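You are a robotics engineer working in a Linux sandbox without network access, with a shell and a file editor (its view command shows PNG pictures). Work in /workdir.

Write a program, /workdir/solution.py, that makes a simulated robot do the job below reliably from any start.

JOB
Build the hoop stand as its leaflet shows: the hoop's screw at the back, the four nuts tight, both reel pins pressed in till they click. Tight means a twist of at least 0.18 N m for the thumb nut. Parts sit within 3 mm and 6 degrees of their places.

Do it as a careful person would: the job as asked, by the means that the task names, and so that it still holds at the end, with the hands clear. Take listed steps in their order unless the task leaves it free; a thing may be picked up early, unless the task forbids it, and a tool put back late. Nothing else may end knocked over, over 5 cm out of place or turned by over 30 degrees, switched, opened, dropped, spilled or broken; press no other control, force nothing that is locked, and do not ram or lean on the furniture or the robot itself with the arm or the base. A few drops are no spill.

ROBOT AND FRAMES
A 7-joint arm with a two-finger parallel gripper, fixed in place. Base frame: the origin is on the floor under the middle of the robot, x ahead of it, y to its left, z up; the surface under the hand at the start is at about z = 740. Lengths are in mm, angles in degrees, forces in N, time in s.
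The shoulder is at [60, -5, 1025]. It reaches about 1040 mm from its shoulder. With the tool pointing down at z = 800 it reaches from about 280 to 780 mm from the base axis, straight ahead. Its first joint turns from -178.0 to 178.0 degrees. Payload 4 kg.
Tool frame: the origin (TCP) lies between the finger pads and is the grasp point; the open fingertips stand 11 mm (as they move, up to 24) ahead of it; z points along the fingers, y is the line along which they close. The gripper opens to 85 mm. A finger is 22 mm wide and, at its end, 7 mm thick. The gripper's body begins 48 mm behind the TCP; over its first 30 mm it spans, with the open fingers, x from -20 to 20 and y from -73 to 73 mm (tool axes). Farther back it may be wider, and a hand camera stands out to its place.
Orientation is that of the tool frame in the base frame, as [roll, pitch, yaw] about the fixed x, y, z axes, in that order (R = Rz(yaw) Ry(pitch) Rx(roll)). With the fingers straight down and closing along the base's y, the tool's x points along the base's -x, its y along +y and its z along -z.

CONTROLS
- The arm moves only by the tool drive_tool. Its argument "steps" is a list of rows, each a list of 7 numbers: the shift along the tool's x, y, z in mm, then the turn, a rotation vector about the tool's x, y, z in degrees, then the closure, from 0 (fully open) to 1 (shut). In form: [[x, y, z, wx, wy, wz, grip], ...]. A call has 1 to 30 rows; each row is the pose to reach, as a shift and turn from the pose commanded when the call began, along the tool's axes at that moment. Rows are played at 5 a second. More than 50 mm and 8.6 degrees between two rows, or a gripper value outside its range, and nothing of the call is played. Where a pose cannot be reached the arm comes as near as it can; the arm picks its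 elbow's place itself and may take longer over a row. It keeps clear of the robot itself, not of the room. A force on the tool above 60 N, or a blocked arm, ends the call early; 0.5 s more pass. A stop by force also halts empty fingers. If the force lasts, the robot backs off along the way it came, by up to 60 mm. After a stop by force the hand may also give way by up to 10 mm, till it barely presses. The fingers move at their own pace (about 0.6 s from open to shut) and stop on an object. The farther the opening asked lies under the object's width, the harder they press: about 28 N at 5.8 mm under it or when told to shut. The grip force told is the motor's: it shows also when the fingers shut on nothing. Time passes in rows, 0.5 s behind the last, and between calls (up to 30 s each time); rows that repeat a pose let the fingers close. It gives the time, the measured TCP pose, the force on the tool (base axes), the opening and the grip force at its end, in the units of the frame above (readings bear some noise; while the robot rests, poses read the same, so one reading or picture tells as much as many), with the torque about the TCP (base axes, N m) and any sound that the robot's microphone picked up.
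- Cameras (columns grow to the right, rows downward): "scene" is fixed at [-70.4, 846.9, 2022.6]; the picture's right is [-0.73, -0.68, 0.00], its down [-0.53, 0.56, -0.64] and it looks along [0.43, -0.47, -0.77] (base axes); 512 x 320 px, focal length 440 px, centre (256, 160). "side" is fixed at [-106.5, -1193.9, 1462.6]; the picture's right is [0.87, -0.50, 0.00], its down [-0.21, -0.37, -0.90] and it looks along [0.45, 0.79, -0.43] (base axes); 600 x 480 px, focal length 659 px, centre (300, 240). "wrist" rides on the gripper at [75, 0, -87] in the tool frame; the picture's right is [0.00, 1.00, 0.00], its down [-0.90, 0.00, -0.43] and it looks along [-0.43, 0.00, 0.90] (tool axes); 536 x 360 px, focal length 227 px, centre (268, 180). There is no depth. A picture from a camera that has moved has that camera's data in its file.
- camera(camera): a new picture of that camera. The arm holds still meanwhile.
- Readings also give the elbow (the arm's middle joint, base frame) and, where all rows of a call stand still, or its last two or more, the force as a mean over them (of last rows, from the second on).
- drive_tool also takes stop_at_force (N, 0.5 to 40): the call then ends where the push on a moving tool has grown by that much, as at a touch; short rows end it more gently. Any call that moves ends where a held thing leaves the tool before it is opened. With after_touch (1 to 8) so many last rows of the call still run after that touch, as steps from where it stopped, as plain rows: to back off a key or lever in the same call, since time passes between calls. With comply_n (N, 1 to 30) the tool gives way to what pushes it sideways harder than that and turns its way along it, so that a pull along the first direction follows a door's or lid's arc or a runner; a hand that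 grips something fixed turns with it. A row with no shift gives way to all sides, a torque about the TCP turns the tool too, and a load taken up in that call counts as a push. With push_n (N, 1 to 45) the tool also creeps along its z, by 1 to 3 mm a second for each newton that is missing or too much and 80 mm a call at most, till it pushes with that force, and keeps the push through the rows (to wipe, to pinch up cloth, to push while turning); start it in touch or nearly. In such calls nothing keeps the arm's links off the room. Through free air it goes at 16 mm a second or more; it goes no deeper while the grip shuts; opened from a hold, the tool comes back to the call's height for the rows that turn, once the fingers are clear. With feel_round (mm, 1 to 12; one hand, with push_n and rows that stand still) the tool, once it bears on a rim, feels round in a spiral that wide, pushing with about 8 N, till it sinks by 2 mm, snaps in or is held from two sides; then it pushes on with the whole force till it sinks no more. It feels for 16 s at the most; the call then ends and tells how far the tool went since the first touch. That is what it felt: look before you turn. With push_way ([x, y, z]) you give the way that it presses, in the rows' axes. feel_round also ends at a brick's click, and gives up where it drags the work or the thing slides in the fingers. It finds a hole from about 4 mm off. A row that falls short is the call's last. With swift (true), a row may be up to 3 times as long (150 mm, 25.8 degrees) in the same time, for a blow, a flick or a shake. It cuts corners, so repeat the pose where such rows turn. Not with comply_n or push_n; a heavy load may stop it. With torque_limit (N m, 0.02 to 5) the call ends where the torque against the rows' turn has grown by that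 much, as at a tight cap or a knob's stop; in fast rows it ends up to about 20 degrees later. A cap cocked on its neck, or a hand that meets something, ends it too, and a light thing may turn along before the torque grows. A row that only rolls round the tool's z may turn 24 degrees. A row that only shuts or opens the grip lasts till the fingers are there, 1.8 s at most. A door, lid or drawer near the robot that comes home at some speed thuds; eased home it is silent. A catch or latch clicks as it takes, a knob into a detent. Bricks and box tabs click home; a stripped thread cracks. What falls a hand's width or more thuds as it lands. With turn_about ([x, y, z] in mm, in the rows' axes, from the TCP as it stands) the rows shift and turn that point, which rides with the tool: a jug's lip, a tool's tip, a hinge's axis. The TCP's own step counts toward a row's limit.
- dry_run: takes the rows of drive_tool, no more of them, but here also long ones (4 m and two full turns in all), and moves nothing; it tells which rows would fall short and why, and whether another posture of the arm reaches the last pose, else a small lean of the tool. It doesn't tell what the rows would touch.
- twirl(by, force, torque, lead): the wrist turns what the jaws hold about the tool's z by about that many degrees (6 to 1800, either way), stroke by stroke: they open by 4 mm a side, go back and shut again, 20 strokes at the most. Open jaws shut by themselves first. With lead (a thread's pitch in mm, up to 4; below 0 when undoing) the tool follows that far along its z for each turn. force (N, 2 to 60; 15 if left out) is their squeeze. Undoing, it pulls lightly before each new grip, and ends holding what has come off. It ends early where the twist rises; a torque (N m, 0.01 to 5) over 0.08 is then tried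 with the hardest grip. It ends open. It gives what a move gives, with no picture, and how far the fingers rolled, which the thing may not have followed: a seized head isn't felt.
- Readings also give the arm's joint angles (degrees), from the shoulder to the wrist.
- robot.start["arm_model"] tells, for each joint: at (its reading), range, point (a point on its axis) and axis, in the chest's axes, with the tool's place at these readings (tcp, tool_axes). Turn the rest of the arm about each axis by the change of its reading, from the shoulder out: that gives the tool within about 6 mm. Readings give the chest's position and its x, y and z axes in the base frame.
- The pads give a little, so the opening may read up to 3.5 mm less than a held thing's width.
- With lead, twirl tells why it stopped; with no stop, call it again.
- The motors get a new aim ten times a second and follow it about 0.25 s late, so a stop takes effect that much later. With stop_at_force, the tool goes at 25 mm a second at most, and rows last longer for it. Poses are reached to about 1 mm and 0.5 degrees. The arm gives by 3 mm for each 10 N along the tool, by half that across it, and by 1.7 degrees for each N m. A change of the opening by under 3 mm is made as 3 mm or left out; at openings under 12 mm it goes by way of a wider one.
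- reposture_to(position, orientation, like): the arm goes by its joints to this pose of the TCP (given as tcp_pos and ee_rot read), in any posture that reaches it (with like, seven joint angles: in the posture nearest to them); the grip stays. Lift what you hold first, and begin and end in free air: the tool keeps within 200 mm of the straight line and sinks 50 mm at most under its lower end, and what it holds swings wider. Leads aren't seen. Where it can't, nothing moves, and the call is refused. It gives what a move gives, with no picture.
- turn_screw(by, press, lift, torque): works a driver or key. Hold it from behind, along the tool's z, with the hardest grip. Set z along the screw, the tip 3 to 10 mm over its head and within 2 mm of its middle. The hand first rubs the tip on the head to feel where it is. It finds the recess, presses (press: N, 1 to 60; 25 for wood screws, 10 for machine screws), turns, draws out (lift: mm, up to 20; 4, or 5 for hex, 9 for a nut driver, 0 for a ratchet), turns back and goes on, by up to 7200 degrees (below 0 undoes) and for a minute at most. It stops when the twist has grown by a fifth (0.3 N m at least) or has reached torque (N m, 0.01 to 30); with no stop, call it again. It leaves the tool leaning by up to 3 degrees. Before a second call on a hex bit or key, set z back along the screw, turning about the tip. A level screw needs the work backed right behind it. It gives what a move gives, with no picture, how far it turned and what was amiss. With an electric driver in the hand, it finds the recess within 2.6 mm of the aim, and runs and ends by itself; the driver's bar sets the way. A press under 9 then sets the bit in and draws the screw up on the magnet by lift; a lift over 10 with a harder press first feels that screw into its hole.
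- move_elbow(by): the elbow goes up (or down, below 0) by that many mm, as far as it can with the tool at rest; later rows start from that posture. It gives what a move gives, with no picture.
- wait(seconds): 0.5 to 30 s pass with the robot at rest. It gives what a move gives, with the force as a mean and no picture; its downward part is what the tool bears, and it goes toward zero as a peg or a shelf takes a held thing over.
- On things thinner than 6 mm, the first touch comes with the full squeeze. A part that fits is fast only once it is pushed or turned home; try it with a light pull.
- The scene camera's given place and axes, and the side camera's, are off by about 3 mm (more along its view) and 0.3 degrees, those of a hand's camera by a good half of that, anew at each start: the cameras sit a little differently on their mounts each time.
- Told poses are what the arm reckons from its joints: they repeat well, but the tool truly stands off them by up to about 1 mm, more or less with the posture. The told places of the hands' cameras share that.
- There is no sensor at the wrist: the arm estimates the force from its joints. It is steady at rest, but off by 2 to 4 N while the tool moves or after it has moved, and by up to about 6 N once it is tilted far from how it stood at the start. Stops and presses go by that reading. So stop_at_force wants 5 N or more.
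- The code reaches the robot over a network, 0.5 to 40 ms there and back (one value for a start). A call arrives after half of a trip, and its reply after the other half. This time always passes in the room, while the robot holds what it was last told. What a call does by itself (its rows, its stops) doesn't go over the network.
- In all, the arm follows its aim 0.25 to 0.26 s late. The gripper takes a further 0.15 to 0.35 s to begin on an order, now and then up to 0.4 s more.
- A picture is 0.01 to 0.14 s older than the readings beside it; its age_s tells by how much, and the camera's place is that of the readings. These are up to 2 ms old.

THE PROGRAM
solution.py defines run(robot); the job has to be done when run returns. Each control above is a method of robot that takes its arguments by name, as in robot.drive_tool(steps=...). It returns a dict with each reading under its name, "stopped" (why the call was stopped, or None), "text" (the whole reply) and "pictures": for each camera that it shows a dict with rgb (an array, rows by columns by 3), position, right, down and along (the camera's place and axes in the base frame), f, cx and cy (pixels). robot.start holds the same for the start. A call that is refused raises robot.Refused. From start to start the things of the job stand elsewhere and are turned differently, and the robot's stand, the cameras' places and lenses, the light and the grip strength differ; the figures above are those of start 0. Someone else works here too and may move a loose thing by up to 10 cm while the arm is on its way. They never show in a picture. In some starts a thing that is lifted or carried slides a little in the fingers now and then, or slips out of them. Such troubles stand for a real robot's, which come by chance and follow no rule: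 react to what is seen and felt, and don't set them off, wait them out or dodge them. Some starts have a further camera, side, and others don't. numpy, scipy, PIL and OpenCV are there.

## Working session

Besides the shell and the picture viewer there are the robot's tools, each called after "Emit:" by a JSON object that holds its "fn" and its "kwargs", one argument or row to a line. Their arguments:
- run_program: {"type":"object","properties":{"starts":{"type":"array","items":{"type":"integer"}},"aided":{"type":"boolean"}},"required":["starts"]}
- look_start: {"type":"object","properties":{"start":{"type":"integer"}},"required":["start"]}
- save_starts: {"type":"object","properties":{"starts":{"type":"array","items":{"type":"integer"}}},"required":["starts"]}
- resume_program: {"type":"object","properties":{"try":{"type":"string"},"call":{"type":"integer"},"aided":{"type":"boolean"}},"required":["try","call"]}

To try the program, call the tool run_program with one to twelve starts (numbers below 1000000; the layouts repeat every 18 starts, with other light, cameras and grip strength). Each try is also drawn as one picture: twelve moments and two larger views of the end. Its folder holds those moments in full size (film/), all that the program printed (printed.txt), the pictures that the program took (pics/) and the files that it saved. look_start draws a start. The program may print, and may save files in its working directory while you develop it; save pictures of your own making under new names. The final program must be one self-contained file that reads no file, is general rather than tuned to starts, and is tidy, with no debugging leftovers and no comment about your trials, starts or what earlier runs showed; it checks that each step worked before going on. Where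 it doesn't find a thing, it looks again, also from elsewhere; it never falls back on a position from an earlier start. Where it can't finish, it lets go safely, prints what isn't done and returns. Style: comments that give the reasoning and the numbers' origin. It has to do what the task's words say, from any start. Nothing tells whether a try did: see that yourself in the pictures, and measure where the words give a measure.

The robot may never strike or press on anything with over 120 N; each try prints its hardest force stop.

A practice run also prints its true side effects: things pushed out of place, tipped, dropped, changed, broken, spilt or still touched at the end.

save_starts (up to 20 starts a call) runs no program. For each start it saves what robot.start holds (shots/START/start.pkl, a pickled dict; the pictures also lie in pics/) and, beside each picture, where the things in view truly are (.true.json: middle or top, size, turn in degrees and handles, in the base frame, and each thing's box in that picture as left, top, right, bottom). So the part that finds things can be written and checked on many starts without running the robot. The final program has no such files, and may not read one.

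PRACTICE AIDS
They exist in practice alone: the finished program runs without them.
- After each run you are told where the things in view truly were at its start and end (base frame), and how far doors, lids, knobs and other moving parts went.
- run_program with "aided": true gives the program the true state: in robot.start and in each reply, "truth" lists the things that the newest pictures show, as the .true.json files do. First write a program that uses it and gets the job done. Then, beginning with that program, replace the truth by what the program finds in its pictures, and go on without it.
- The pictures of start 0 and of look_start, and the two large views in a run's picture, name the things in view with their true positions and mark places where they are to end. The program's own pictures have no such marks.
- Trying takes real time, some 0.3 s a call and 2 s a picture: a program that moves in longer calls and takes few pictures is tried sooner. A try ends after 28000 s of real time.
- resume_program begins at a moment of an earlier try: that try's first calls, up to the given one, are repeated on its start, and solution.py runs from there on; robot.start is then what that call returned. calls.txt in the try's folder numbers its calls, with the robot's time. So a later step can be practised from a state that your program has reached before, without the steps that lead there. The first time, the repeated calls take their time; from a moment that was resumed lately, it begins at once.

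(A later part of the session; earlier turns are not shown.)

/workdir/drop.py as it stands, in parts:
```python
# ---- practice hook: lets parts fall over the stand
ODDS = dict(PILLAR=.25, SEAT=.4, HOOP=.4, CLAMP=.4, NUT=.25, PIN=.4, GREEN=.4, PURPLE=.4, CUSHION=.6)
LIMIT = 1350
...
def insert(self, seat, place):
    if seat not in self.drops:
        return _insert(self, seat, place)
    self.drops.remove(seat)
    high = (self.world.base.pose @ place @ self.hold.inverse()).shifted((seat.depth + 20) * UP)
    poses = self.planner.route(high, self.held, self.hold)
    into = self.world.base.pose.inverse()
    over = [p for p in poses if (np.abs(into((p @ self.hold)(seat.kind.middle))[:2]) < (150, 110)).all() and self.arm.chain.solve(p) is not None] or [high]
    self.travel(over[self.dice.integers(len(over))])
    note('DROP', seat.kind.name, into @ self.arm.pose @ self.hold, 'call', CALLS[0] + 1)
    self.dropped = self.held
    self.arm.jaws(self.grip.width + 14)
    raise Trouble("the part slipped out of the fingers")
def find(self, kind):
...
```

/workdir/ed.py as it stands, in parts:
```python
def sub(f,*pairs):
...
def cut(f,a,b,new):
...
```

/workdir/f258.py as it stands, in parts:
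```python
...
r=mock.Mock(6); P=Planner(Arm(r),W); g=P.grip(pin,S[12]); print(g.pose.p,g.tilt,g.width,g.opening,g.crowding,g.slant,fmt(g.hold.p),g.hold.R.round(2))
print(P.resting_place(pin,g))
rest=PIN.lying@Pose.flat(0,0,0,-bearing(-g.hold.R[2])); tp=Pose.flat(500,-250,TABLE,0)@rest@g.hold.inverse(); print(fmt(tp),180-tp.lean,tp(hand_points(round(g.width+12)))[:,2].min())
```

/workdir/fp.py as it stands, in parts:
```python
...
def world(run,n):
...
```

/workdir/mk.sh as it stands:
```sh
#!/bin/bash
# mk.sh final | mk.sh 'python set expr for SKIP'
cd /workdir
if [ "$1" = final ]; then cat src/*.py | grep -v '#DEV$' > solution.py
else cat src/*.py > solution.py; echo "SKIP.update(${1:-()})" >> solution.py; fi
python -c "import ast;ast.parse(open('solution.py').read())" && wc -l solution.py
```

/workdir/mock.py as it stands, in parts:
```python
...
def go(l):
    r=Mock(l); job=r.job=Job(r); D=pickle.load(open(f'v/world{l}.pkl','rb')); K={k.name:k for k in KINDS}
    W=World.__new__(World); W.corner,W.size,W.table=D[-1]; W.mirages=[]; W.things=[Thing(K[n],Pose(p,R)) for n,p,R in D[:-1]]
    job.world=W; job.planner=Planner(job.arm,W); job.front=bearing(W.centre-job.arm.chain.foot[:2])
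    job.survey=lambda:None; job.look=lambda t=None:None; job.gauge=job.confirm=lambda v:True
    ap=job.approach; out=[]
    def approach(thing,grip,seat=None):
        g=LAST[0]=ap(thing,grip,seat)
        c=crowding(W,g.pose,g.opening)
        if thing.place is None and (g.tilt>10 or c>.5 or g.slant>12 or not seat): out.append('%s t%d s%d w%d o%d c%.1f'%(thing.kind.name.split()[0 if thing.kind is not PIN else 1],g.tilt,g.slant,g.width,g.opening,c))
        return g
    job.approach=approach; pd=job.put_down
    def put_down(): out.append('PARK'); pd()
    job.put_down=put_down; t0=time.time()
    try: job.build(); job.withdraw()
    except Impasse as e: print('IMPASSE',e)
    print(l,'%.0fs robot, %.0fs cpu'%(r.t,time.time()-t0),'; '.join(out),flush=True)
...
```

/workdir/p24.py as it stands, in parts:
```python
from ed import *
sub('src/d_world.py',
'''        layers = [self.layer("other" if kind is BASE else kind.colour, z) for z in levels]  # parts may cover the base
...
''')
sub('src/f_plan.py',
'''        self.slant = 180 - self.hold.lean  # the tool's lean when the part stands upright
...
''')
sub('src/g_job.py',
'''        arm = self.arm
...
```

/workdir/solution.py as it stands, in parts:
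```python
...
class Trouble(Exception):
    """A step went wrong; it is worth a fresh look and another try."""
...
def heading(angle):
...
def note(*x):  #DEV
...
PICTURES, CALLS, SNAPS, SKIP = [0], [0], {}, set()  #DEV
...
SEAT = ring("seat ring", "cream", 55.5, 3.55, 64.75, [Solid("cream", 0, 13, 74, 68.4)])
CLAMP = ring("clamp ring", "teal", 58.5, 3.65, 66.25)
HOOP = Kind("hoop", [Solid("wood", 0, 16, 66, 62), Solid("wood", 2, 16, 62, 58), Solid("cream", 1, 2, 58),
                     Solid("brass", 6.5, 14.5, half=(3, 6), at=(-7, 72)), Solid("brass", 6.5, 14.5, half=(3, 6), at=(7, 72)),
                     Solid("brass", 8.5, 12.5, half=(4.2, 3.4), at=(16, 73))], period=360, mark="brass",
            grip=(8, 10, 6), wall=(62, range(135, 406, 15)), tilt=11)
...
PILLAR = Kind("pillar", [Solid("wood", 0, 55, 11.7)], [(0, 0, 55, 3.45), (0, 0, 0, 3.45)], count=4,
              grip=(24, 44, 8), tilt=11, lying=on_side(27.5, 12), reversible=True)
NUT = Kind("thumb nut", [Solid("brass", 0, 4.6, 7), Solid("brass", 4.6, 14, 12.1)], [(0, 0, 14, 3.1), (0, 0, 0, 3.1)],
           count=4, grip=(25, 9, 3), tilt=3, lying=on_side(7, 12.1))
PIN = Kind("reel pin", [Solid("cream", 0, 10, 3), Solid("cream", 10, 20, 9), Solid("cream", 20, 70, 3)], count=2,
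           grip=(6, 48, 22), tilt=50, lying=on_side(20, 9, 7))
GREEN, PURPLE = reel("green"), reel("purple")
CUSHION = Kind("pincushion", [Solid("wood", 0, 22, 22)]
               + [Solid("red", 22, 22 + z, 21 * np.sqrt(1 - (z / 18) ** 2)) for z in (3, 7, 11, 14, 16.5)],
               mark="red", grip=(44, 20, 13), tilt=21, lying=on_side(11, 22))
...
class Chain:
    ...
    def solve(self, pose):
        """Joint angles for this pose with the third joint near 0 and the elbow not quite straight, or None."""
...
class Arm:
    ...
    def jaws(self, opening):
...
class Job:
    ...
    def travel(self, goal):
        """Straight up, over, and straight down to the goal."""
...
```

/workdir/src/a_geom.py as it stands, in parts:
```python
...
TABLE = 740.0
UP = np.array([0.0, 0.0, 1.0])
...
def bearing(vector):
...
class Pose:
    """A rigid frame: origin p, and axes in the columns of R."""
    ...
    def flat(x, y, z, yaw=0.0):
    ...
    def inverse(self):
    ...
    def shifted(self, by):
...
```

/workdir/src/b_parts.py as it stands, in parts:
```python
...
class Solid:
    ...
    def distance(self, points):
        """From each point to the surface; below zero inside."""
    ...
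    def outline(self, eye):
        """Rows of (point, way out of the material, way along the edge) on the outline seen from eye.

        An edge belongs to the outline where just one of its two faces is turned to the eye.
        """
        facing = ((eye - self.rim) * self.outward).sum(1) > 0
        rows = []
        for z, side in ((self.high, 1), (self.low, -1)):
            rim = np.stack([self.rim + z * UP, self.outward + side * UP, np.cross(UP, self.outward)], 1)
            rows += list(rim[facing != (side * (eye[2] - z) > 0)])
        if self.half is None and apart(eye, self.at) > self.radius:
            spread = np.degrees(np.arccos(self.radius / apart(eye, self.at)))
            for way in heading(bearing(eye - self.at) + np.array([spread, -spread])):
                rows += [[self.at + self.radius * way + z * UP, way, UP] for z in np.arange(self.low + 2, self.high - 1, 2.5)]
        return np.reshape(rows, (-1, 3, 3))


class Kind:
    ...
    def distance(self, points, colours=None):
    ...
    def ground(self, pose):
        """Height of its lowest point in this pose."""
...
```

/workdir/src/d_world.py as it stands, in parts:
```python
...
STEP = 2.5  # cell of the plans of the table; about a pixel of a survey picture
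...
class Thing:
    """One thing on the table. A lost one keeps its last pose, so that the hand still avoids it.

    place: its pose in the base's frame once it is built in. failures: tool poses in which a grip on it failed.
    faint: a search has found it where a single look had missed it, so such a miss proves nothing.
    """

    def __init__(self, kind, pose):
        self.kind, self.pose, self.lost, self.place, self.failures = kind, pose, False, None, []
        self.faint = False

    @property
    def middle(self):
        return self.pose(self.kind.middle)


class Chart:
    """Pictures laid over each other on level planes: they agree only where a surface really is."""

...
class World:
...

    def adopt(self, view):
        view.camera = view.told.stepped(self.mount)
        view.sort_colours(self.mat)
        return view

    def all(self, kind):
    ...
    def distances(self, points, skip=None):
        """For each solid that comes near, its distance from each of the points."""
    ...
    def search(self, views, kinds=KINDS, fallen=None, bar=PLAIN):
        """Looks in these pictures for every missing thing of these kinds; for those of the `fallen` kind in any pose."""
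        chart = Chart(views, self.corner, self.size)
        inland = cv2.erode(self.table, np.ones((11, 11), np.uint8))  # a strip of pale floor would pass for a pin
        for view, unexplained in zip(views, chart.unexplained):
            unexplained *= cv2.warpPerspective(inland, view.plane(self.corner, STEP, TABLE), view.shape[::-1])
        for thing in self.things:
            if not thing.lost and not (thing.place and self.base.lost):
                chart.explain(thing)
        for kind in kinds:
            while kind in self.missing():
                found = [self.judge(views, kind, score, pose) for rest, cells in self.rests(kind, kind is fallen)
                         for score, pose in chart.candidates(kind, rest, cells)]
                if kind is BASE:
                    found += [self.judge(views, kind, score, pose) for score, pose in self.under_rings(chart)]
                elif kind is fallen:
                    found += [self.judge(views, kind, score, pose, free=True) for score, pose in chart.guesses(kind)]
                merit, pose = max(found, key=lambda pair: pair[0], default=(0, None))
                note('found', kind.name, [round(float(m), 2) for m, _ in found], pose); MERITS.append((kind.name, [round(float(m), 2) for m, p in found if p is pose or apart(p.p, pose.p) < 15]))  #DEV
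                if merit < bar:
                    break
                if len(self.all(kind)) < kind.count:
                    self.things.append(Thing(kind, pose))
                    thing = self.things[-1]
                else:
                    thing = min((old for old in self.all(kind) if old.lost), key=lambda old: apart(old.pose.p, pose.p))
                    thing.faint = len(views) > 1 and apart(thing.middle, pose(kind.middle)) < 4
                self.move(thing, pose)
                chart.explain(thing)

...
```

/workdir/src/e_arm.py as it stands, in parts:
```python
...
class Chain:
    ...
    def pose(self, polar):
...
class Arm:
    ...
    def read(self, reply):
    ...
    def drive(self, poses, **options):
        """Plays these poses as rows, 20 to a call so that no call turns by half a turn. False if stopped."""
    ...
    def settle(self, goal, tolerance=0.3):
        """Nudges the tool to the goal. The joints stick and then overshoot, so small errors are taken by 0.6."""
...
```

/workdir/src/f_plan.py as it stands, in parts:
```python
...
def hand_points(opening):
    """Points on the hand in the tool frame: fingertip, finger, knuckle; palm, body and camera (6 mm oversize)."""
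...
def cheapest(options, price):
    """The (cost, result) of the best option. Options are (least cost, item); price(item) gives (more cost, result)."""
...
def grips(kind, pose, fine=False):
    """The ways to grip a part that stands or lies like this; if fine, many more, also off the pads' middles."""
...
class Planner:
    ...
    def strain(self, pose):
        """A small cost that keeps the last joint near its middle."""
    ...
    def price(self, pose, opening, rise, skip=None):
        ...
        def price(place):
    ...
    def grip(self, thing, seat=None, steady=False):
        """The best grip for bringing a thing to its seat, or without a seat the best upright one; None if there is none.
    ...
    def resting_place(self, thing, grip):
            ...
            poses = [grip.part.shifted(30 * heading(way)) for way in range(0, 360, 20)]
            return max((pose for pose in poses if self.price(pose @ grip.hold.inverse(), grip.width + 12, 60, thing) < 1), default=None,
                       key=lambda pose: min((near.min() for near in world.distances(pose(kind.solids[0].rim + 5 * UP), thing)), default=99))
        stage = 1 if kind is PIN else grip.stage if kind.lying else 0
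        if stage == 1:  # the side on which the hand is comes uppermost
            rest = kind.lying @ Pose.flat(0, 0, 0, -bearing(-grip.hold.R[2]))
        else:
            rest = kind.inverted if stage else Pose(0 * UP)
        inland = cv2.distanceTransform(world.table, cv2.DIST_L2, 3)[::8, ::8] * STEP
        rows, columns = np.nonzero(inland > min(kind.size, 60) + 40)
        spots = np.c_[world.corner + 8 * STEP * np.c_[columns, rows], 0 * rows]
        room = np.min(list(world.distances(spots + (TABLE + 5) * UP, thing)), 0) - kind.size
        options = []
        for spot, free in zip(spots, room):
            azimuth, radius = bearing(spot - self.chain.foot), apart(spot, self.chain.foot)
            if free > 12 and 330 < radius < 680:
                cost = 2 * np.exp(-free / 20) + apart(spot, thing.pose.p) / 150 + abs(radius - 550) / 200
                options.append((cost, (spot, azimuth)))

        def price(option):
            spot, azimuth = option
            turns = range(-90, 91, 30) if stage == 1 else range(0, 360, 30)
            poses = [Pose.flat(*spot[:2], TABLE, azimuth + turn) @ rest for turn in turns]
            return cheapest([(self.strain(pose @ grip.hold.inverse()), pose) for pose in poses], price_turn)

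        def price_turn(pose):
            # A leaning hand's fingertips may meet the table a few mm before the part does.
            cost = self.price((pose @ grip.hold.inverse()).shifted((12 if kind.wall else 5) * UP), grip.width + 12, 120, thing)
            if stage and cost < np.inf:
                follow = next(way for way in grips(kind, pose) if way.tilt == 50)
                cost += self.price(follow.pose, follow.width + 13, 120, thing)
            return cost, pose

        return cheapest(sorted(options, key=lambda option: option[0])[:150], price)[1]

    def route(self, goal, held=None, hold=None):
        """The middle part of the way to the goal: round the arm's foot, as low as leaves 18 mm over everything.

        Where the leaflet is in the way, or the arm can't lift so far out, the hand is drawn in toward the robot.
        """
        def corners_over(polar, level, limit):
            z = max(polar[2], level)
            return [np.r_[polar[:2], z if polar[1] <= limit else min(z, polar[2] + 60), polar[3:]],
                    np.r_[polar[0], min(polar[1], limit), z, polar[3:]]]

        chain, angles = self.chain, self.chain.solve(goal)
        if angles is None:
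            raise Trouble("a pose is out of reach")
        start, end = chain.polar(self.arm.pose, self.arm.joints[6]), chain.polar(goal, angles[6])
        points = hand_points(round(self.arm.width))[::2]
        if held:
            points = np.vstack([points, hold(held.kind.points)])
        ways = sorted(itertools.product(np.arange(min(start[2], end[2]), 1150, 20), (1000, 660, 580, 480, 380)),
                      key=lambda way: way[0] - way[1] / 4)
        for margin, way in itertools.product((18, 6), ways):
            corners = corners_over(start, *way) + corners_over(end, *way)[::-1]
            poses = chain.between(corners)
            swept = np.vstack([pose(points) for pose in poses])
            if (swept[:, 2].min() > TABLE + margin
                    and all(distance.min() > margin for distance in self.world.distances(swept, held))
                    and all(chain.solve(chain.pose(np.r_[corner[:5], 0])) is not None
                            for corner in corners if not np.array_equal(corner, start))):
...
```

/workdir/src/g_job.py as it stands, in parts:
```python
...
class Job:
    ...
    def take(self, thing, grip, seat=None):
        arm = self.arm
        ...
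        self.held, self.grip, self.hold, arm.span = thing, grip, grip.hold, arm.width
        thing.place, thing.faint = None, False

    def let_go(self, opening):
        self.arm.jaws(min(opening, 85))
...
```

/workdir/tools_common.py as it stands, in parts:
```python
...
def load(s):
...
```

```bash
cd /workdir; cat ed.py; cat > p25.py <<'E'
from ed import *
sub('b_parts','''        An edge belongs to the outline where just one of its two faces is turned to the eye.
        """
        facing = ((eye - self.rim) * self.outward).sum(1) > 0
        rows = []
        for z, side in ((self.high, 1), (self.low, -1)):
            rim = np.stack([self.rim + z * UP, self.outward + side * UP, np.cross(UP, self.outward)], 1)
            rows += list(rim[facing != (side * (eye[2] - z) > 0)])
''','''        An edge belongs to the outline where just one of its two faces is turned to the eye. A flat side
        seen at 2 to 11 degrees is left out: it is a strip a few pixels wide, and either edge may be the plainer.
        """
        beyond = ((eye - self.rim) * self.outward).sum(1)
        strip = (self.half is not None) & (np.abs(beyond / np.linalg.norm(eye - self.rim, axis=1) - 0.11) < 0.08)
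        rows = []
        for z, side in ((self.high, 1), (self.low, -1)):
            rim = np.stack([self.rim + z * UP, self.outward + side * UP, np.cross(UP, self.outward)], 1)
            rows += list(rim[((beyond > 0) != (side * (eye[2] - z) > 0)) & ~strip])
''')
E
python p25.py && ./mk.sh && OMP_NUM_THREADS=1 timeout 550 python gz.py & sleep 3; cd /workdir; OMP_NUM_THREADS=1 python f267.py | grep -v refit | cut -c1-90 | head -30; wait
```

```text
def sub(f,*pairs):
    s=open(f).read()
    for a,b in zip(pairs[::2],pairs[1::2]):
        assert s.count(a)==1,(f,a,s.count(a)); s=s.replace(a,b)
    open(f,'w').write(s)
def cut(f,a,b,new):
    s=open(f).read(); i=s.index(a); j=s.index(b,i) if b else len(s); open(f,'w').write(s[:i]+new+s[j:])
<603.1 163.9 740.0 y-82.3 l0.0> [-0.71 1.76 2.15 -0.01 0.20 0.01]
       <602.6 164.0 740.0 y-82.3 l0.0> [648.69 271.06 740.00]
       <602.7 163.8 740.0 y-82.2 l0.0> [648.60 271.00 740.00]
       <602.5 164.5 740.0 y-82.4 l0.0> [648.75 271.58 740.00]
       <602.9 164.1 740.0 y-82.4 l0.0> [649.05 271.20 740.00]
       <600.7 164.4 740.0 y-81.9 l0.0> [646.09 271.79 740.00]
       <600.8 164.1 740.0 y-82.0 l0.0> [646.26 271.54 740.00]
       <600.6 164.3 740.0 y-81.9 l0.0> [645.94 271.76 740.00]
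       <603.3 162.8 740.0 y-82.2 l0.0> [649.14 270.10 740.00]
       <603.3 163.2 740.0 y-82.1 l0.0> [649.06 270.43 740.00]
       <600.7 164.0 740.0 y-81.9 l0.0> [645.89 271.52 740.00]
       <600.8 164.2 740.0 y-81.9 l0.0> [646.21 271.67 740.00]
       <600.8 164.3 740.0 y-82.1 l0.0> [646.53 271.63 740.00]
       <603.6 163.0 740.0 y-82.2 l0.0> [649.49 270.25 740.00]
       <603.2 163.5 740.0 y-82.2 l0.0> [649.09 270.67 740.00]
       <601.0 164.1 740.0 y-81.9 l0.0> [646.32 271.57 740.00]
       <600.8 164.2 740.0 y-81.9 l0.0> [646.11 271.60 740.00]
       <600.9 164.5 740.0 y-82.0 l0.0> [646.35 271.89 740.00]
       <602.7 164.6 740.0 y-82.3 l0.0> [648.79 271.72 740.00]
       <603.2 164.3 740.0 y-82.3 l0.0> [649.15 271.53 740.00]
       <603.5 164.2 740.0 y-82.3 l0.0> [649.48 271.36 740.00]
       <602.8 164.4 740.0 y-82.2 l0.0> [648.64 271.60 740.00]Traceback (most recent call last):
  File "/workdir/p25.py", line 2, in <module>
    sub('b_parts','''        An edge belongs to the outline where just one of its two faces is turned to the eye.
    ~~~^^^^^^^^^^^^^^^^^^^^^^^^^^^^^^^^^^^^^^^^^^^^^^^^^^^^^^^^^^^^^^^^^^^^^^^^^^^^^^^^^^^^^^^^^^^^^^^^^^^^^^^^^^
            """
            ^^^
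    ...<13 lines>...
                rows += list(rim[((beyond > 0) != (side * (eye[2] - z) > 0)) & ~strip])
                ^^^^^^^^^^^^^^^^^^^^^^^^^^^^^^^^^^^^^^^^^^^^^^^^^^^^^^^^^^^^^^^^^^^^^^^
    ''')
    ^^^^
  File "/workdir/ed.py", line 2, in sub
    s=open(f).read()
      ~~~~^^^
FileNotFoundError: [Errno 2] No such file or directory: 'b_parts'
```

```bash
cd /workdir; sed -i "s#sub('b_parts'#sub('src/b_parts.py'#" p25.py; python p25.py && ./mk.sh; export OMP_NUM_THREADS=1; timeout 550 python gz.py & python f267.py | grep -v refit | cut -c1-90 | awk '{print $6,$7}' | tr '\n' ' '; wait
```

```text
1843 solution.py
[-0.70 1.72 [648.71 271.24 [648.92 271.04 [648.75 271.60 [649.08 271.20 [648.69 271.91 [648.50 271.81 [648.19 271.86 [649.19 270.08 [649.06 270.43 [648.21 271.74 [648.01 271.80 [648.70 271.83 [649.50 270.24 [649.09 270.67 [648.70 271.73 [647.84 271.79 [648.15 271.98 [649.55 271.85 [649.17 271.55 [649.49 271.38 [648.64 271.63 -200 -30 50 mean 0.43 max 1.93
-30 0 22 mean 0.60 max 1.52
10 20 9 mean 0.67 max 1.41
20 30 4 mean 0.40 max 0.61
30 45 65 mean 0.45 max 1.28
45 200 1 mean 0.14 max 0.14
[(-85, np.float64(1.9), '246', 30), (-87, np.float64(1.5), '246', 29), (-20, np.float64(1.5), '322', 42), (-18, np.float64(1.5), '322', 43), (18, np.float64(1.4), '323', 20), (38, np.float64(1.3), '322', 46), (19, np.float64(1.1), '251', 20), (37, np.float64(1.1), '317', 30), (38, np.float64(1.1), '252', 20), (-81, np.float64(1.0), '307', 23)]
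```

```bash
cd /workdir; sed -e "s#'->',f\[0\].*#'moved %s'%(np.round(np.array([float(x) for x in f[0][f[0].index('<')+1:].split()[:2]])-p[:2]) if f else None), f[0].split()[-1] if f else '')#" slips.py > slips2.py; python slips2.py; python - <<'E'
import pickle,numpy as np,cv2
for l in list(range(15))+[17]:
    D=pickle.load(open(f'/workdir/v/world{l}.pkl','rb')); corner,size,table=D[-1]; d=cv2.distanceTransform(table,cv2.DIST_L2,3)*2.5
    o={}
    for n,p,R in D[:-1]:
        c=np.int32((p[:2]-corner)/2.5+.5)
        if n not in('leaflet','base','pin block'):
            try: o.setdefault(n.split()[-1][:4],[]).append(int(d[c[1],c[0]]))
            except IndexError: pass
    print(l,{k:sorted(v) for k,v in o.items()})
E
```

```text
215 reel pin     tilt 0 carried 166 h  87 to base 385 moved [ 29. -49.] l97.0>
218 reel pin     tilt 0 carried  82 h 187 to base 157 moved [  67. -296.] l97.0>
222 reel pin     tilt 50 carried  50 h  84 to base 437 moved [-38. -38.] l97.0>
223 thumb nut    tilt 0 carried   1 h 148 to base 201 moved [ 44. -41.] l0.0>
229 clamp ring   tilt 0 carried  67 h 165 to base 348 moved [ 30. -43.] l0.0>
234 clamp ring   tilt 20 carried  67 h 127 to base 475 moved [-37.  54.] l0.0>
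234 clamp ring   tilt 20 carried 411 h 159 to base 106 moved [ 143. -142.] l0.0>
235 green reel   tilt 20 carried 204 h 122 to base 285 moved [ 22. -78.] l0.0>
237 green reel   tilt 20 carried   4 h 123 to base 443 moved [-55.  52.] l90.0>
240 thumb nut    tilt 0 carried   1 h 147 to base 202 moved [28. 75.] l90.0>
241 thumb nut    tilt 0 carried   1 h 159 to base 221 moved [-2. 74.] l0.0>
249 seat ring    tilt 0 carried  64 h 168 to base 363 moved [ 30. -17.] l0.0>
249 clamp ring   tilt 0 carried  66 h  85 to base 202 moved [-13.  61.] l0.0>
249 thumb nut    tilt 0 carried  90 h 159 to base 158 moved [-52. -28.] l0.0>
251 seat ring    tilt 0 carried  65 h 149 to base 225 moved [-45.  29.] l0.0>
251 thumb nut    tilt 0 carried   0 h 168 to base 163 moved [49. 14.] l0.0>
251 reel pin     tilt 50 carried 159 h  75 to base 122 moved [ 73. -44.] l97.0>
251 green reel   tilt 10 carried 257 h 142 to base 149 moved [ 60. 118.] l90.0>
251 pincushion   tilt -10 carried   2 h 117 to base 344 moved [126. 225.] l90.0>
254 pillar       tilt 0 carried 180 h 132 to base 214 moved [18. 44.] l90.0>
254 pillar       tilt 10 carried 521 h 199 to base  54 moved [-203.  155.] l90.0>
0 {'hoop': [269], 'ring': [128, 217], 'pinc': [74], 'reel': [124, 198], 'pill': [69, 119, 164, 329], 'nut': [19, 47, 71, 74], 'pin': [128, 136]}
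1 {'hoop': [310], 'ring': [124, 174], 'pinc': [71], 'reel': [121, 159], 'pill': [107, 112, 226, 236], 'nut': [54, 64, 109, 121], 'pin': [74, 90]}
2 {'hoop': [324], 'ring': [118, 321], 'pinc': [71], 'reel': [65, 207], 'pill': [111, 133, 183, 190], 'nut': [27, 53, 65, 75], 'pin': [126, 173]}
3 {'hoop': [291], 'ring': [131, 315], 'pinc': [138], 'reel': [116, 167], 'pill': [102, 164, 205, 286], 'nut': [23, 45, 59, 95], 'pin': [74, 124]}
4 {'hoop': [303], 'ring': [112, 293], 'pinc': [148], 'reel': [69, 128], 'pill': [105, 164, 198, 222], 'nut': [71, 85, 119, 133], 'pin': [159, 167]}
5 {'hoop': [288], 'ring': [112, 255], 'pinc': [64], 'reel': [195, 214], 'pill': [243, 265, 293, 293], 'nut': [62, 78, 90, 90], 'pin': [159, 183]}
6 {'hoop': [296], 'ring': [138, 303], 'pinc': [64], 'reel': [176, 198], 'pill': [83, 131, 191, 214], 'nut': [50, 50, 105, 107], 'pin': [107, 126]}
7 {'hoop': [329], 'ring': [119, 315], 'pinc': [188], 'reel': [107, 238], 'pill': [54, 93, 138, 298], 'nut': [19, 50, 71, 83], 'pin': [104, 191]}
8 {'hoop': [276], 'ring': [112, 281], 'pinc': [150], 'reel': [85, 143], 'pill': [88, 159, 231, 238], 'nut': [47, 69, 78, 90], 'pin': [115, 222]}
9 {'hoop': [286], 'ring': [116, 291], 'pinc': [64], 'reel': [88, 102], 'pill': [54, 90, 195, 236], 'nut': [16, 38, 52, 62], 'pin': [38, 64]}
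10 {'hoop': [281], 'ring': [97, 298], 'pinc': [148], 'reel': [143, 167], 'pill': [157, 207, 210, 276], 'nut': [52, 54, 78, 93], 'pin': [71, 148]}
11 {'hoop': [314], 'ring': [106, 229], 'pinc': [99], 'reel': [149, 178], 'pill': [108, 167, 225, 276], 'nut': [70, 77, 92, 98], 'pin': [167, 236]}
12 {'hoop': [307], 'ring': [112, 303], 'pinc': [143], 'reel': [181, 212], 'pill': [95, 128, 136, 164], 'nut': [19, 42, 90, 95], 'pin': [107, 164]}
13 {'hoop': [286], 'ring': [121, 305], 'pinc': [119], 'reel': [105, 109], 'pill': [62, 93, 193, 223], 'nut': [45, 59, 59, 145], 'pin': [140, 195]}
14 {'hoop': [308], 'ring': [157, 194], 'pinc': [67], 'reel': [142, 212], 'pill': [101, 153, 256, 341], 'nut': [50, 78, 95, 101], 'pin': [95, 171]}
17 {'hoop': [321], 'ring': [153, 276], 'pinc': [164], 'reel': [198, 207], 'pill': [34, 61, 190, 314], 'nut': [41, 47, 53, 68], 'pin': [111, 133]}
```

```bash
cd /workdir; cat > p26.py <<'E'
from ed import *
sub('src/d_world.py','''    def adopt(self, view):
''','''    @property
    def inland(self):
        """For each cell, how far it is from the table's edge."""
        return STEP * cv2.distanceTransform(self.table, cv2.DIST_L2, 3)

    def adopt(self, view):
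''','''        inland = cv2.erode(self.table, np.ones((11, 11), np.uint8))  # a strip''','''        inland = np.uint8(self.inland > 13)  # a strip''')
cut('src/f_plan.py','''        inland = cv2.distanceTransform''','''        spots = np.c_''','''        # A leaning hand's fingertips may meet the table a few mm before the part does. If they would
        # meet it much sooner, the part is set down leaning as it was gripped, and left to settle.
        release, early = rest, (12 if kind.wall else 5) * UP
        if (rest @ grip.hold.inverse())(hand_points(round(grip.width + 12)))[:, 2].min() + early[2] < 1:
            R = grip.pose.R @ grip.hold.R
            release = Pose.flat(0, 0, 0, -bearing(-R[:, 2])) @ Pose(-R @ kind.middle, R)
            release = release.shifted(-kind.ground(release) * UP)
        rows, columns = np.nonzero(world.inland[::8, ::8] > min(kind.size, 60) + 40)
''')
cut('src/f_plan.py','''            poses = [Pose.flat(*spot[:2], TABLE, azimuth + turn) @ rest''','''        return cheapest(sorted(options''','''            sites = [Pose.flat(*spot[:2], TABLE, azimuth + turn) for turn in turns]
            return cheapest([(self.strain(site @ release @ grip.hold.inverse()), site) for site in sites], price_site)

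        def price_site(site):
            cost = self.price((site @ release @ grip.hold.inverse()).shifted(early), grip.width + 12, 120, thing)
            if stage and cost < np.inf:
                follow = next(way for way in grips(kind, site @ rest) if way.tilt == 50)
                cost += self.price(follow.pose, follow.width + 13, 120, thing)
            return cost, site @ release

''')
sub('src/f_plan.py','''    def route(self, goal, held=None, hold=None):
''','''    def way_inland(self, held):
        """Poses that bring a part just gripped 80 in from the table's edge, low down; none if there is no need or no room."""
        shifts = self.world.corner + STEP * np.argwhere(self.world.inland > 80)[:, ::-1] - held.middle[:2]
        shift = np.r_[shifts[np.linalg.norm(shifts, axis=1).argmin()], 0]
        if np.linalg.norm(shift) < 10:
            return []
        poses = [self.arm.pose.shifted(22 * UP + share * shift) for share in np.linspace(0, 1, 6)]
        swept = np.vstack([held.pose(held.kind.points) + pose.p - self.arm.pose.p for pose in poses])
        clear = (all(distance.min() > 6 for distance in self.world.distances(swept, held))
                 and all(self.price(pose, self.arm.width, 120, held) < 0.3 for pose in poses))
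        return poses if clear else []

    def route(self, goal, held=None, hold=None):
''')
sub('src/g_job.py','''        thing.place, thing.faint = None, False
''','''        thing.place, thing.faint = None, False
        arm.drive(self.planner.way_inland(thing))  # nothing is lifted high beside the drop to the floor
''')
E
python p26.py && ./mk.sh; export OMP_NUM_THREADS=1; sed -i 's/^print(P.resting_place(pin,g))/p=P.resting_place(pin,g); print(p and (fmt(p),fmt(p@g.hold.inverse()),PIN.ground(p)))/' f258.py; python f258.py; grep -n "def resting_place" -A48 src/f_plan.py
```

```text
1866 solution.py
False <582.7 -162.0 782.0 y166.0 l125.7> [585.13 -190.26 761.53]
[ 586.05 -200.78  768.95] 0 6 26 0.8787285158486026 125.71260215971645 [-38.97 0.00 -13.00] [[-0.3  -0.5   0.81]
 [ 0.86 -0.51 -0.  ]
 [ 0.41  0.7   0.58]]
('<617.8 -249.6 783.3 y134.3 l125.7>', '<600.2 -284.4 770.3 y-116.8 l180.0>', np.float64(740.0))
<479.4 -250.0 758.8 y180.0 l151.3> 28.712602159716482 731.6248917270532
203:    def resting_place(self, thing, grip):
204-        """A pose on free table for the held part, from which it can be gripped better."""
205-        world, kind = self.world, thing.kind
206-        if kind is BLOCK:  # it is no part of the stand, and has to stay within 50 of its place
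207-            poses = [grip.part.shifted(30 * heading(way)) for way in range(0, 360, 20)]
208-            return max((pose for pose in poses if self.price(pose @ grip.hold.inverse(), grip.width + 12, 60, thing) < 1), default=None,
209-                       key=lambda pose: min((near.min() for near in world.distances(pose(kind.solids[0].rim + 5 * UP), thing)), default=99))
210-        stage = 1 if kind is PIN else grip.stage if kind.lying else 0
211-        if stage == 1:  # the side on which the hand is comes uppermost
212-            rest = kind.lying @ Pose.flat(0, 0, 0, -bearing(-grip.hold.R[2]))
213-        else:
214-            rest = kind.inverted if stage else Pose(0 * UP)
215-        # A leaning hand's fingertips may meet the table a few mm before the part does. If they would
216-        # meet it much sooner, the part is set down leaning as it was gripped, and left to settle.
217-        release, early = rest, (12 if kind.wall else 5) * UP
218-        if (rest @ grip.hold.inverse())(hand_points(round(grip.width + 12)))[:, 2].min() + early[2] < 1:
219-            R = grip.pose.R @ grip.hold.R
220-            release = Pose.flat(0, 0, 0, -bearing(-R[:, 2])) @ Pose(-R @ kind.middle, R)
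221-            release = release.shifted(-kind.ground(release) * UP)
222-        rows, columns = np.nonzero(world.inland[::8, ::8] > min(kind.size, 60) + 40)
223-        spots = np.c_[world.corner + 8 * STEP * np.c_[columns, rows], 0 * rows]
224-        room = np.min(list(world.distances(spots + (TABLE + 5) * UP, thing)), 0) - kind.size
225-        options = []
226-        for spot, free in zip(spots, room):
227-            azimuth, radius = bearing(spot - self.chain.foot), apart(spot, self.chain.foot)
228-            if free > 12 and 330 < radius < 680:
229-                cost = 2 * np.exp(-free / 20) + apart(spot, thing.pose.p) / 150 + abs(radius - 550) / 200
230-                options.append((cost, (spot, azimuth)))
231-
232-        def price(option):
233-            spot, azimuth = option
234-            turns = range(-90, 91, 30) if stage == 1 else range(0, 360, 30)
235-            sites = [Pose.flat(*spot[:2], TABLE, azimuth + turn) for turn in turns]
236-            return cheapest([(self.strain(site @ release @ grip.hold.inverse()), site) for site in sites], price_site)
237-
238-        def price_site(site):
239-            cost = self.price((site @ release @ grip.hold.inverse()).shifted(early), grip.width + 12, 120, thing)
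240-            if stage and cost < np.inf:
241-                follow = next(way for way in grips(kind, site @ rest) if way.tilt == 50)
242-                cost += self.price(follow.pose, follow.width + 13, 120, thing)
243-            return cost, site @ release
244-
245-        return cheapest(sorted(options, key=lambda option: option[0])[:150], price)[1]
246-
247-    def way_inland(self, held):
248-        """Poses that bring a part just gripped 80 in from the table's edge, low down; none if there is no need or no room."""
249-        shifts = self.world.corner + STEP * np.argwhere(self.world.inland > 80)[:, ::-1] - held.middle[:2]
250-        shift = np.r_[shifts[np.linalg.norm(shifts, axis=1).argmin()], 0]
251-        if np.linalg.norm(shift) < 10:
```

```bash
cd /workdir; export OMP_NUM_THREADS=1; python - <<'E'
s=open('mock.py').read()
s=s.replace("    job.approach=approach; pd=","    wi=job.planner.way_inland\n    def way(h):\n        w=wi(h); d=W.inland[tuple(np.int32((h.middle[:2]-W.corner)/STEP)[::-1])]\n        if w or d<68: out.append('IN%s%d>%s'%(h.kind.name[:2],d,'ok' if w else 'NO'))\n        return w\n    job.planner.way_inland=way\n    job.approach=approach; pd=")
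open('mock.py','w').write(s)
E
(timeout 550 python mock.py 0 1 2 3 4 5 6 7 > v/ma.txt 2>&1) & (timeout 550 python mock.py 8 9 10 11 12 13 14 17 > v/mb.txt 2>&1); wait; cat v/ma.txt v/mb.txt | python -c "
import sys,re
for l in sys.stdin: print(l[:28].strip(),l.count('PARK'),' '.join(re.findall(r'IN\S+',l)))"
```

```text
0 957s robot, 18s cpu INpi66 3 INpi66>ok; INth19>NO; INth45>ok;
1 937s robot, 12s cpu INth54 2 INth54>ok; INth62>ok; INpi69>ok
j7! 180.2867632687642 at 0 [ 0 
j7! 177.47997453879353 at 1 0 
2 950s robot, 14s cpu INth23 2 INth23>NO; INth53>ok; INth64>ok; INpu64>ok
3 926s robot, 12s cpu pillar 1 INth45>NO; INth23>NO; INth57>ok; INre45>NO;
4 915s robot, 12s cpu INth69 1 INth69>ok; INpu69>ok
5 935s robot, 12s cpu clamp 3 INth62>ok; INpi62>ok
6 977s robot, 14s cpu pillar 5 INth47>NO; INth50>ok; INpi64>ok
7 951s robot, 12s cpu INpi54 3 INpi54>ok; INth16>NO; INth47>ok; INth69>ok;
8 971s robot, 15s cpu pillar 5 INth45>NO; INth66>ok;
9 971s robot, 16s cpu INpi52 4 INpi52>ok; INth14>NO; INth62>ok; INth50>NO; INth35>ok; INre66>NO; INpi62>ok
10 948s robot, 14s cpu pilla 3 INth50>ok; INth54>ok; INre38>NO;
11 944s robot, 12s cpu clamp 3 INth68>ok;
12 943s robot, 14s cpu pilla 3 INth19>ok; INth40>NO;
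13 937s robot, 19s cpu INpi6 2 INpi62>ok; INth57>ok; INth59>ok; INth42>ok;
14 944s robot, 12s cpu clamp 3 INth50>ok; INpi67>ok
17 982s robot, 13s cpu INpi3 5 INpi30>ok; INpi60>ok; INth47>NO; INth50>ok; INth41>ok;
```

```bash
cd /workdir; cat > p27.py <<'E'
from ed import *
cut('src/f_plan.py','''        if np.linalg.norm(shift) < 10:
''','''    def route(self''','''        for height in (22, 45, 70) if np.linalg.norm(shift) > 10 else ():
            poses = [self.arm.pose.shifted(height * min(0.5 + 2.5 * share, 1) * UP + max(1.25 * share - 0.25, 0) * shift)
                     for share in np.linspace(0, 1, 6)]
            swept = np.vstack([held.pose(held.kind.points) + pose.p - self.arm.pose.p for pose in poses[1:]])
            if (all(distance.min() > 6 for distance in self.world.distances(swept, held))
                    and all(self.price(pose, self.arm.width, 120, held) < 0.3 for pose in poses[1:])):
                return poses
        return []

''')
sub('src/f_plan.py','''            poses = [self.arm.pose.shifted(height * min(0.5 + 2.5 * share, 1) * UP + max(1.25 * share - 0.25, 0) * shift)
                     for share in np.linspace(0, 1, 6)]
            swept = np.vstack([held.pose(held.kind.points) + pose.p - self.arm.pose.p for pose in poses[1:]])
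            if (all(distance.min() > 6 for distance in self.world.distances(swept, held))
                    and all(self.price(pose, self.arm.width, 120, held) < 0.3 for pose in poses[1:])):
                return poses
''','''            poses = [self.arm.pose.shifted(height * UP + share * shift) for share in np.linspace(0, 1, 5)]
            swept = np.vstack([held.pose(held.kind.points) + pose.p - self.arm.pose.p for pose in poses])
            if (all(distance.min() > 6 for distance in self.world.distances(swept, held))
                    and all(self.price(pose, self.arm.width, 60, held) < 0.3 for pose in poses)):
                return [self.arm.pose.shifted(height / 2 * UP), poses[0]] + poses
''')
E
python p27.py; ./mk.sh; export OMP_NUM_THREADS=1; (timeout 550 python mock.py 0 1 2 3 4 5 6 7 > v/ma.txt 2>&1) & (timeout 550 python mock.py 8 9 10 11 12 13 14 17 > v/mb.txt 2>&1); wait; cat v/ma.txt v/mb.txt | python -c "
import sys,re
for l in sys.stdin: print(l[:20].strip(),l.count('PARK'),' '.join(re.findall(r'IN\S+',l)))"
```

```text
1866 solution.py
0 961s robot, 17s cp 3 INpi66>ok; INth19>ok; INth45>ok; INth69>ok;
1 938s robot, 12s cp 2 INth54>ok; INth62>ok; INpi69>ok
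j7! 180.286763268764 0 
j7! 177.479974538793 0 
2 949s robot, 14s cp 2 INth23>ok; INth53>ok; INth64>ok; INre67>ok; INpu64>ok
3 930s robot, 13s cp 1 INth45>ok; INth23>ok; INth57>ok; INre45>ok;
4 915s robot, 12s cp 1 INth69>ok; INpu69>ok
5 936s robot, 11s cp 3 INth62>ok; INpi62>ok
6 980s robot, 14s cp 5 INth47>ok; INth50>ok; INpi64>ok
7 954s robot, 11s cp 3 INpi54>ok; INth16>ok; INth47>ok; INth69>ok;
8 974s robot, 14s cp 5 INth45>ok; INth66>ok;
9 977s robot, 15s cp 4 INpi52>ok; INth14>ok; INth62>ok; INth50>ok; INth35>ok; INre66>ok; INpi62>ok
10 948s robot, 14s c 3 INth50>ok; INth54>ok; INre38>ok;
11 944s robot, 12s c 3 INth68>ok;
12 945s robot, 14s c 3 INth19>ok; INth40>ok;
13 937s robot, 18s c 2 INpi62>ok; INth57>ok; INth59>ok; INth42>ok;
14 945s robot, 12s c 3 INth50>ok; INpi67>ok
17 986s robot, 13s c 5 INpi30>ok; INpi60>ok; INth47>ok; INth50>ok; INth41>ok; INth68>ok;
```

```bash
cd /workdir; python - <<'E'
from ed import *
sub('src/f_plan.py','''                return [self.arm.pose.shifted(height / 2 * UP), poses[0]] + poses
''','''                return [self.arm.pose.shifted(height / 2 * UP), poses[0]] + poses  # a repeated row keeps the corner
''')
cut('drop.py','''    over = [p for p''','''    raise Trouble("the part slipped''','''    ok = [p for p in poses if self.arm.chain.solve(p) is not None] or [high]
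    over = [p for p in ok if (np.abs(into((p @ self.hold)(seat.kind.middle))[:2]) < (200, 160)).all()] or ok
    at = over[self.dice.integers(len(over))].shifted(10 * UP)
    pts = np.vstack([hand_points(round(self.grip.width + 14))[::2], self.hold(self.held.kind.points)])
    run_up = None
    for _ in range(20):
        way = heading(self.dice.uniform(0, 360))
        if abs(way @ at.R[:, 1]) > 0.6: continue
        line = [at.shifted(k * way) for k in (-90, -45, 0, 45, 80)]
        if (all(self.arm.chain.solve(p) is not None for p in line)
                and all(d.min() > 12 for d in self.world.distances(np.vstack([p(pts) for p in line]), self.held))):
            run_up = line; break
    self.travel(run_up[0] if run_up else over[0])
    note('DROP', seat.kind.name, into @ at @ self.hold, 'call', CALLS[0] + 1, bool(run_up))
    self.dropped = self.held
    if run_up:
        self.arm.span = None; self.arm.closure = 1 - (self.grip.width + 14) / 85
        self.arm.drive(run_up[1:])
    else:
        self.arm.jaws(self.grip.width + 14)
''')
sub('drop.py','ODDS = dict(PILLAR=.25, SEAT=.4, HOOP=.4, CLAMP=.4, NUT=.25, PIN=.4, GREEN=.4, PURPLE=.4, CUSHION=.6)','ODDS = dict(PILLAR=.25, SEAT=.3, HOOP=.3, CLAMP=.3, NUT=.35, PIN=.6, GREEN=.5, PURPLE=.5, CUSHION=.6)')
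E
cp -r src old/src_034; ./mk.sh; cat drop.py >> solution.py; python -c "import ast;ast.parse(open('solution.py').read())"
```

```text
1866 solution.py
```

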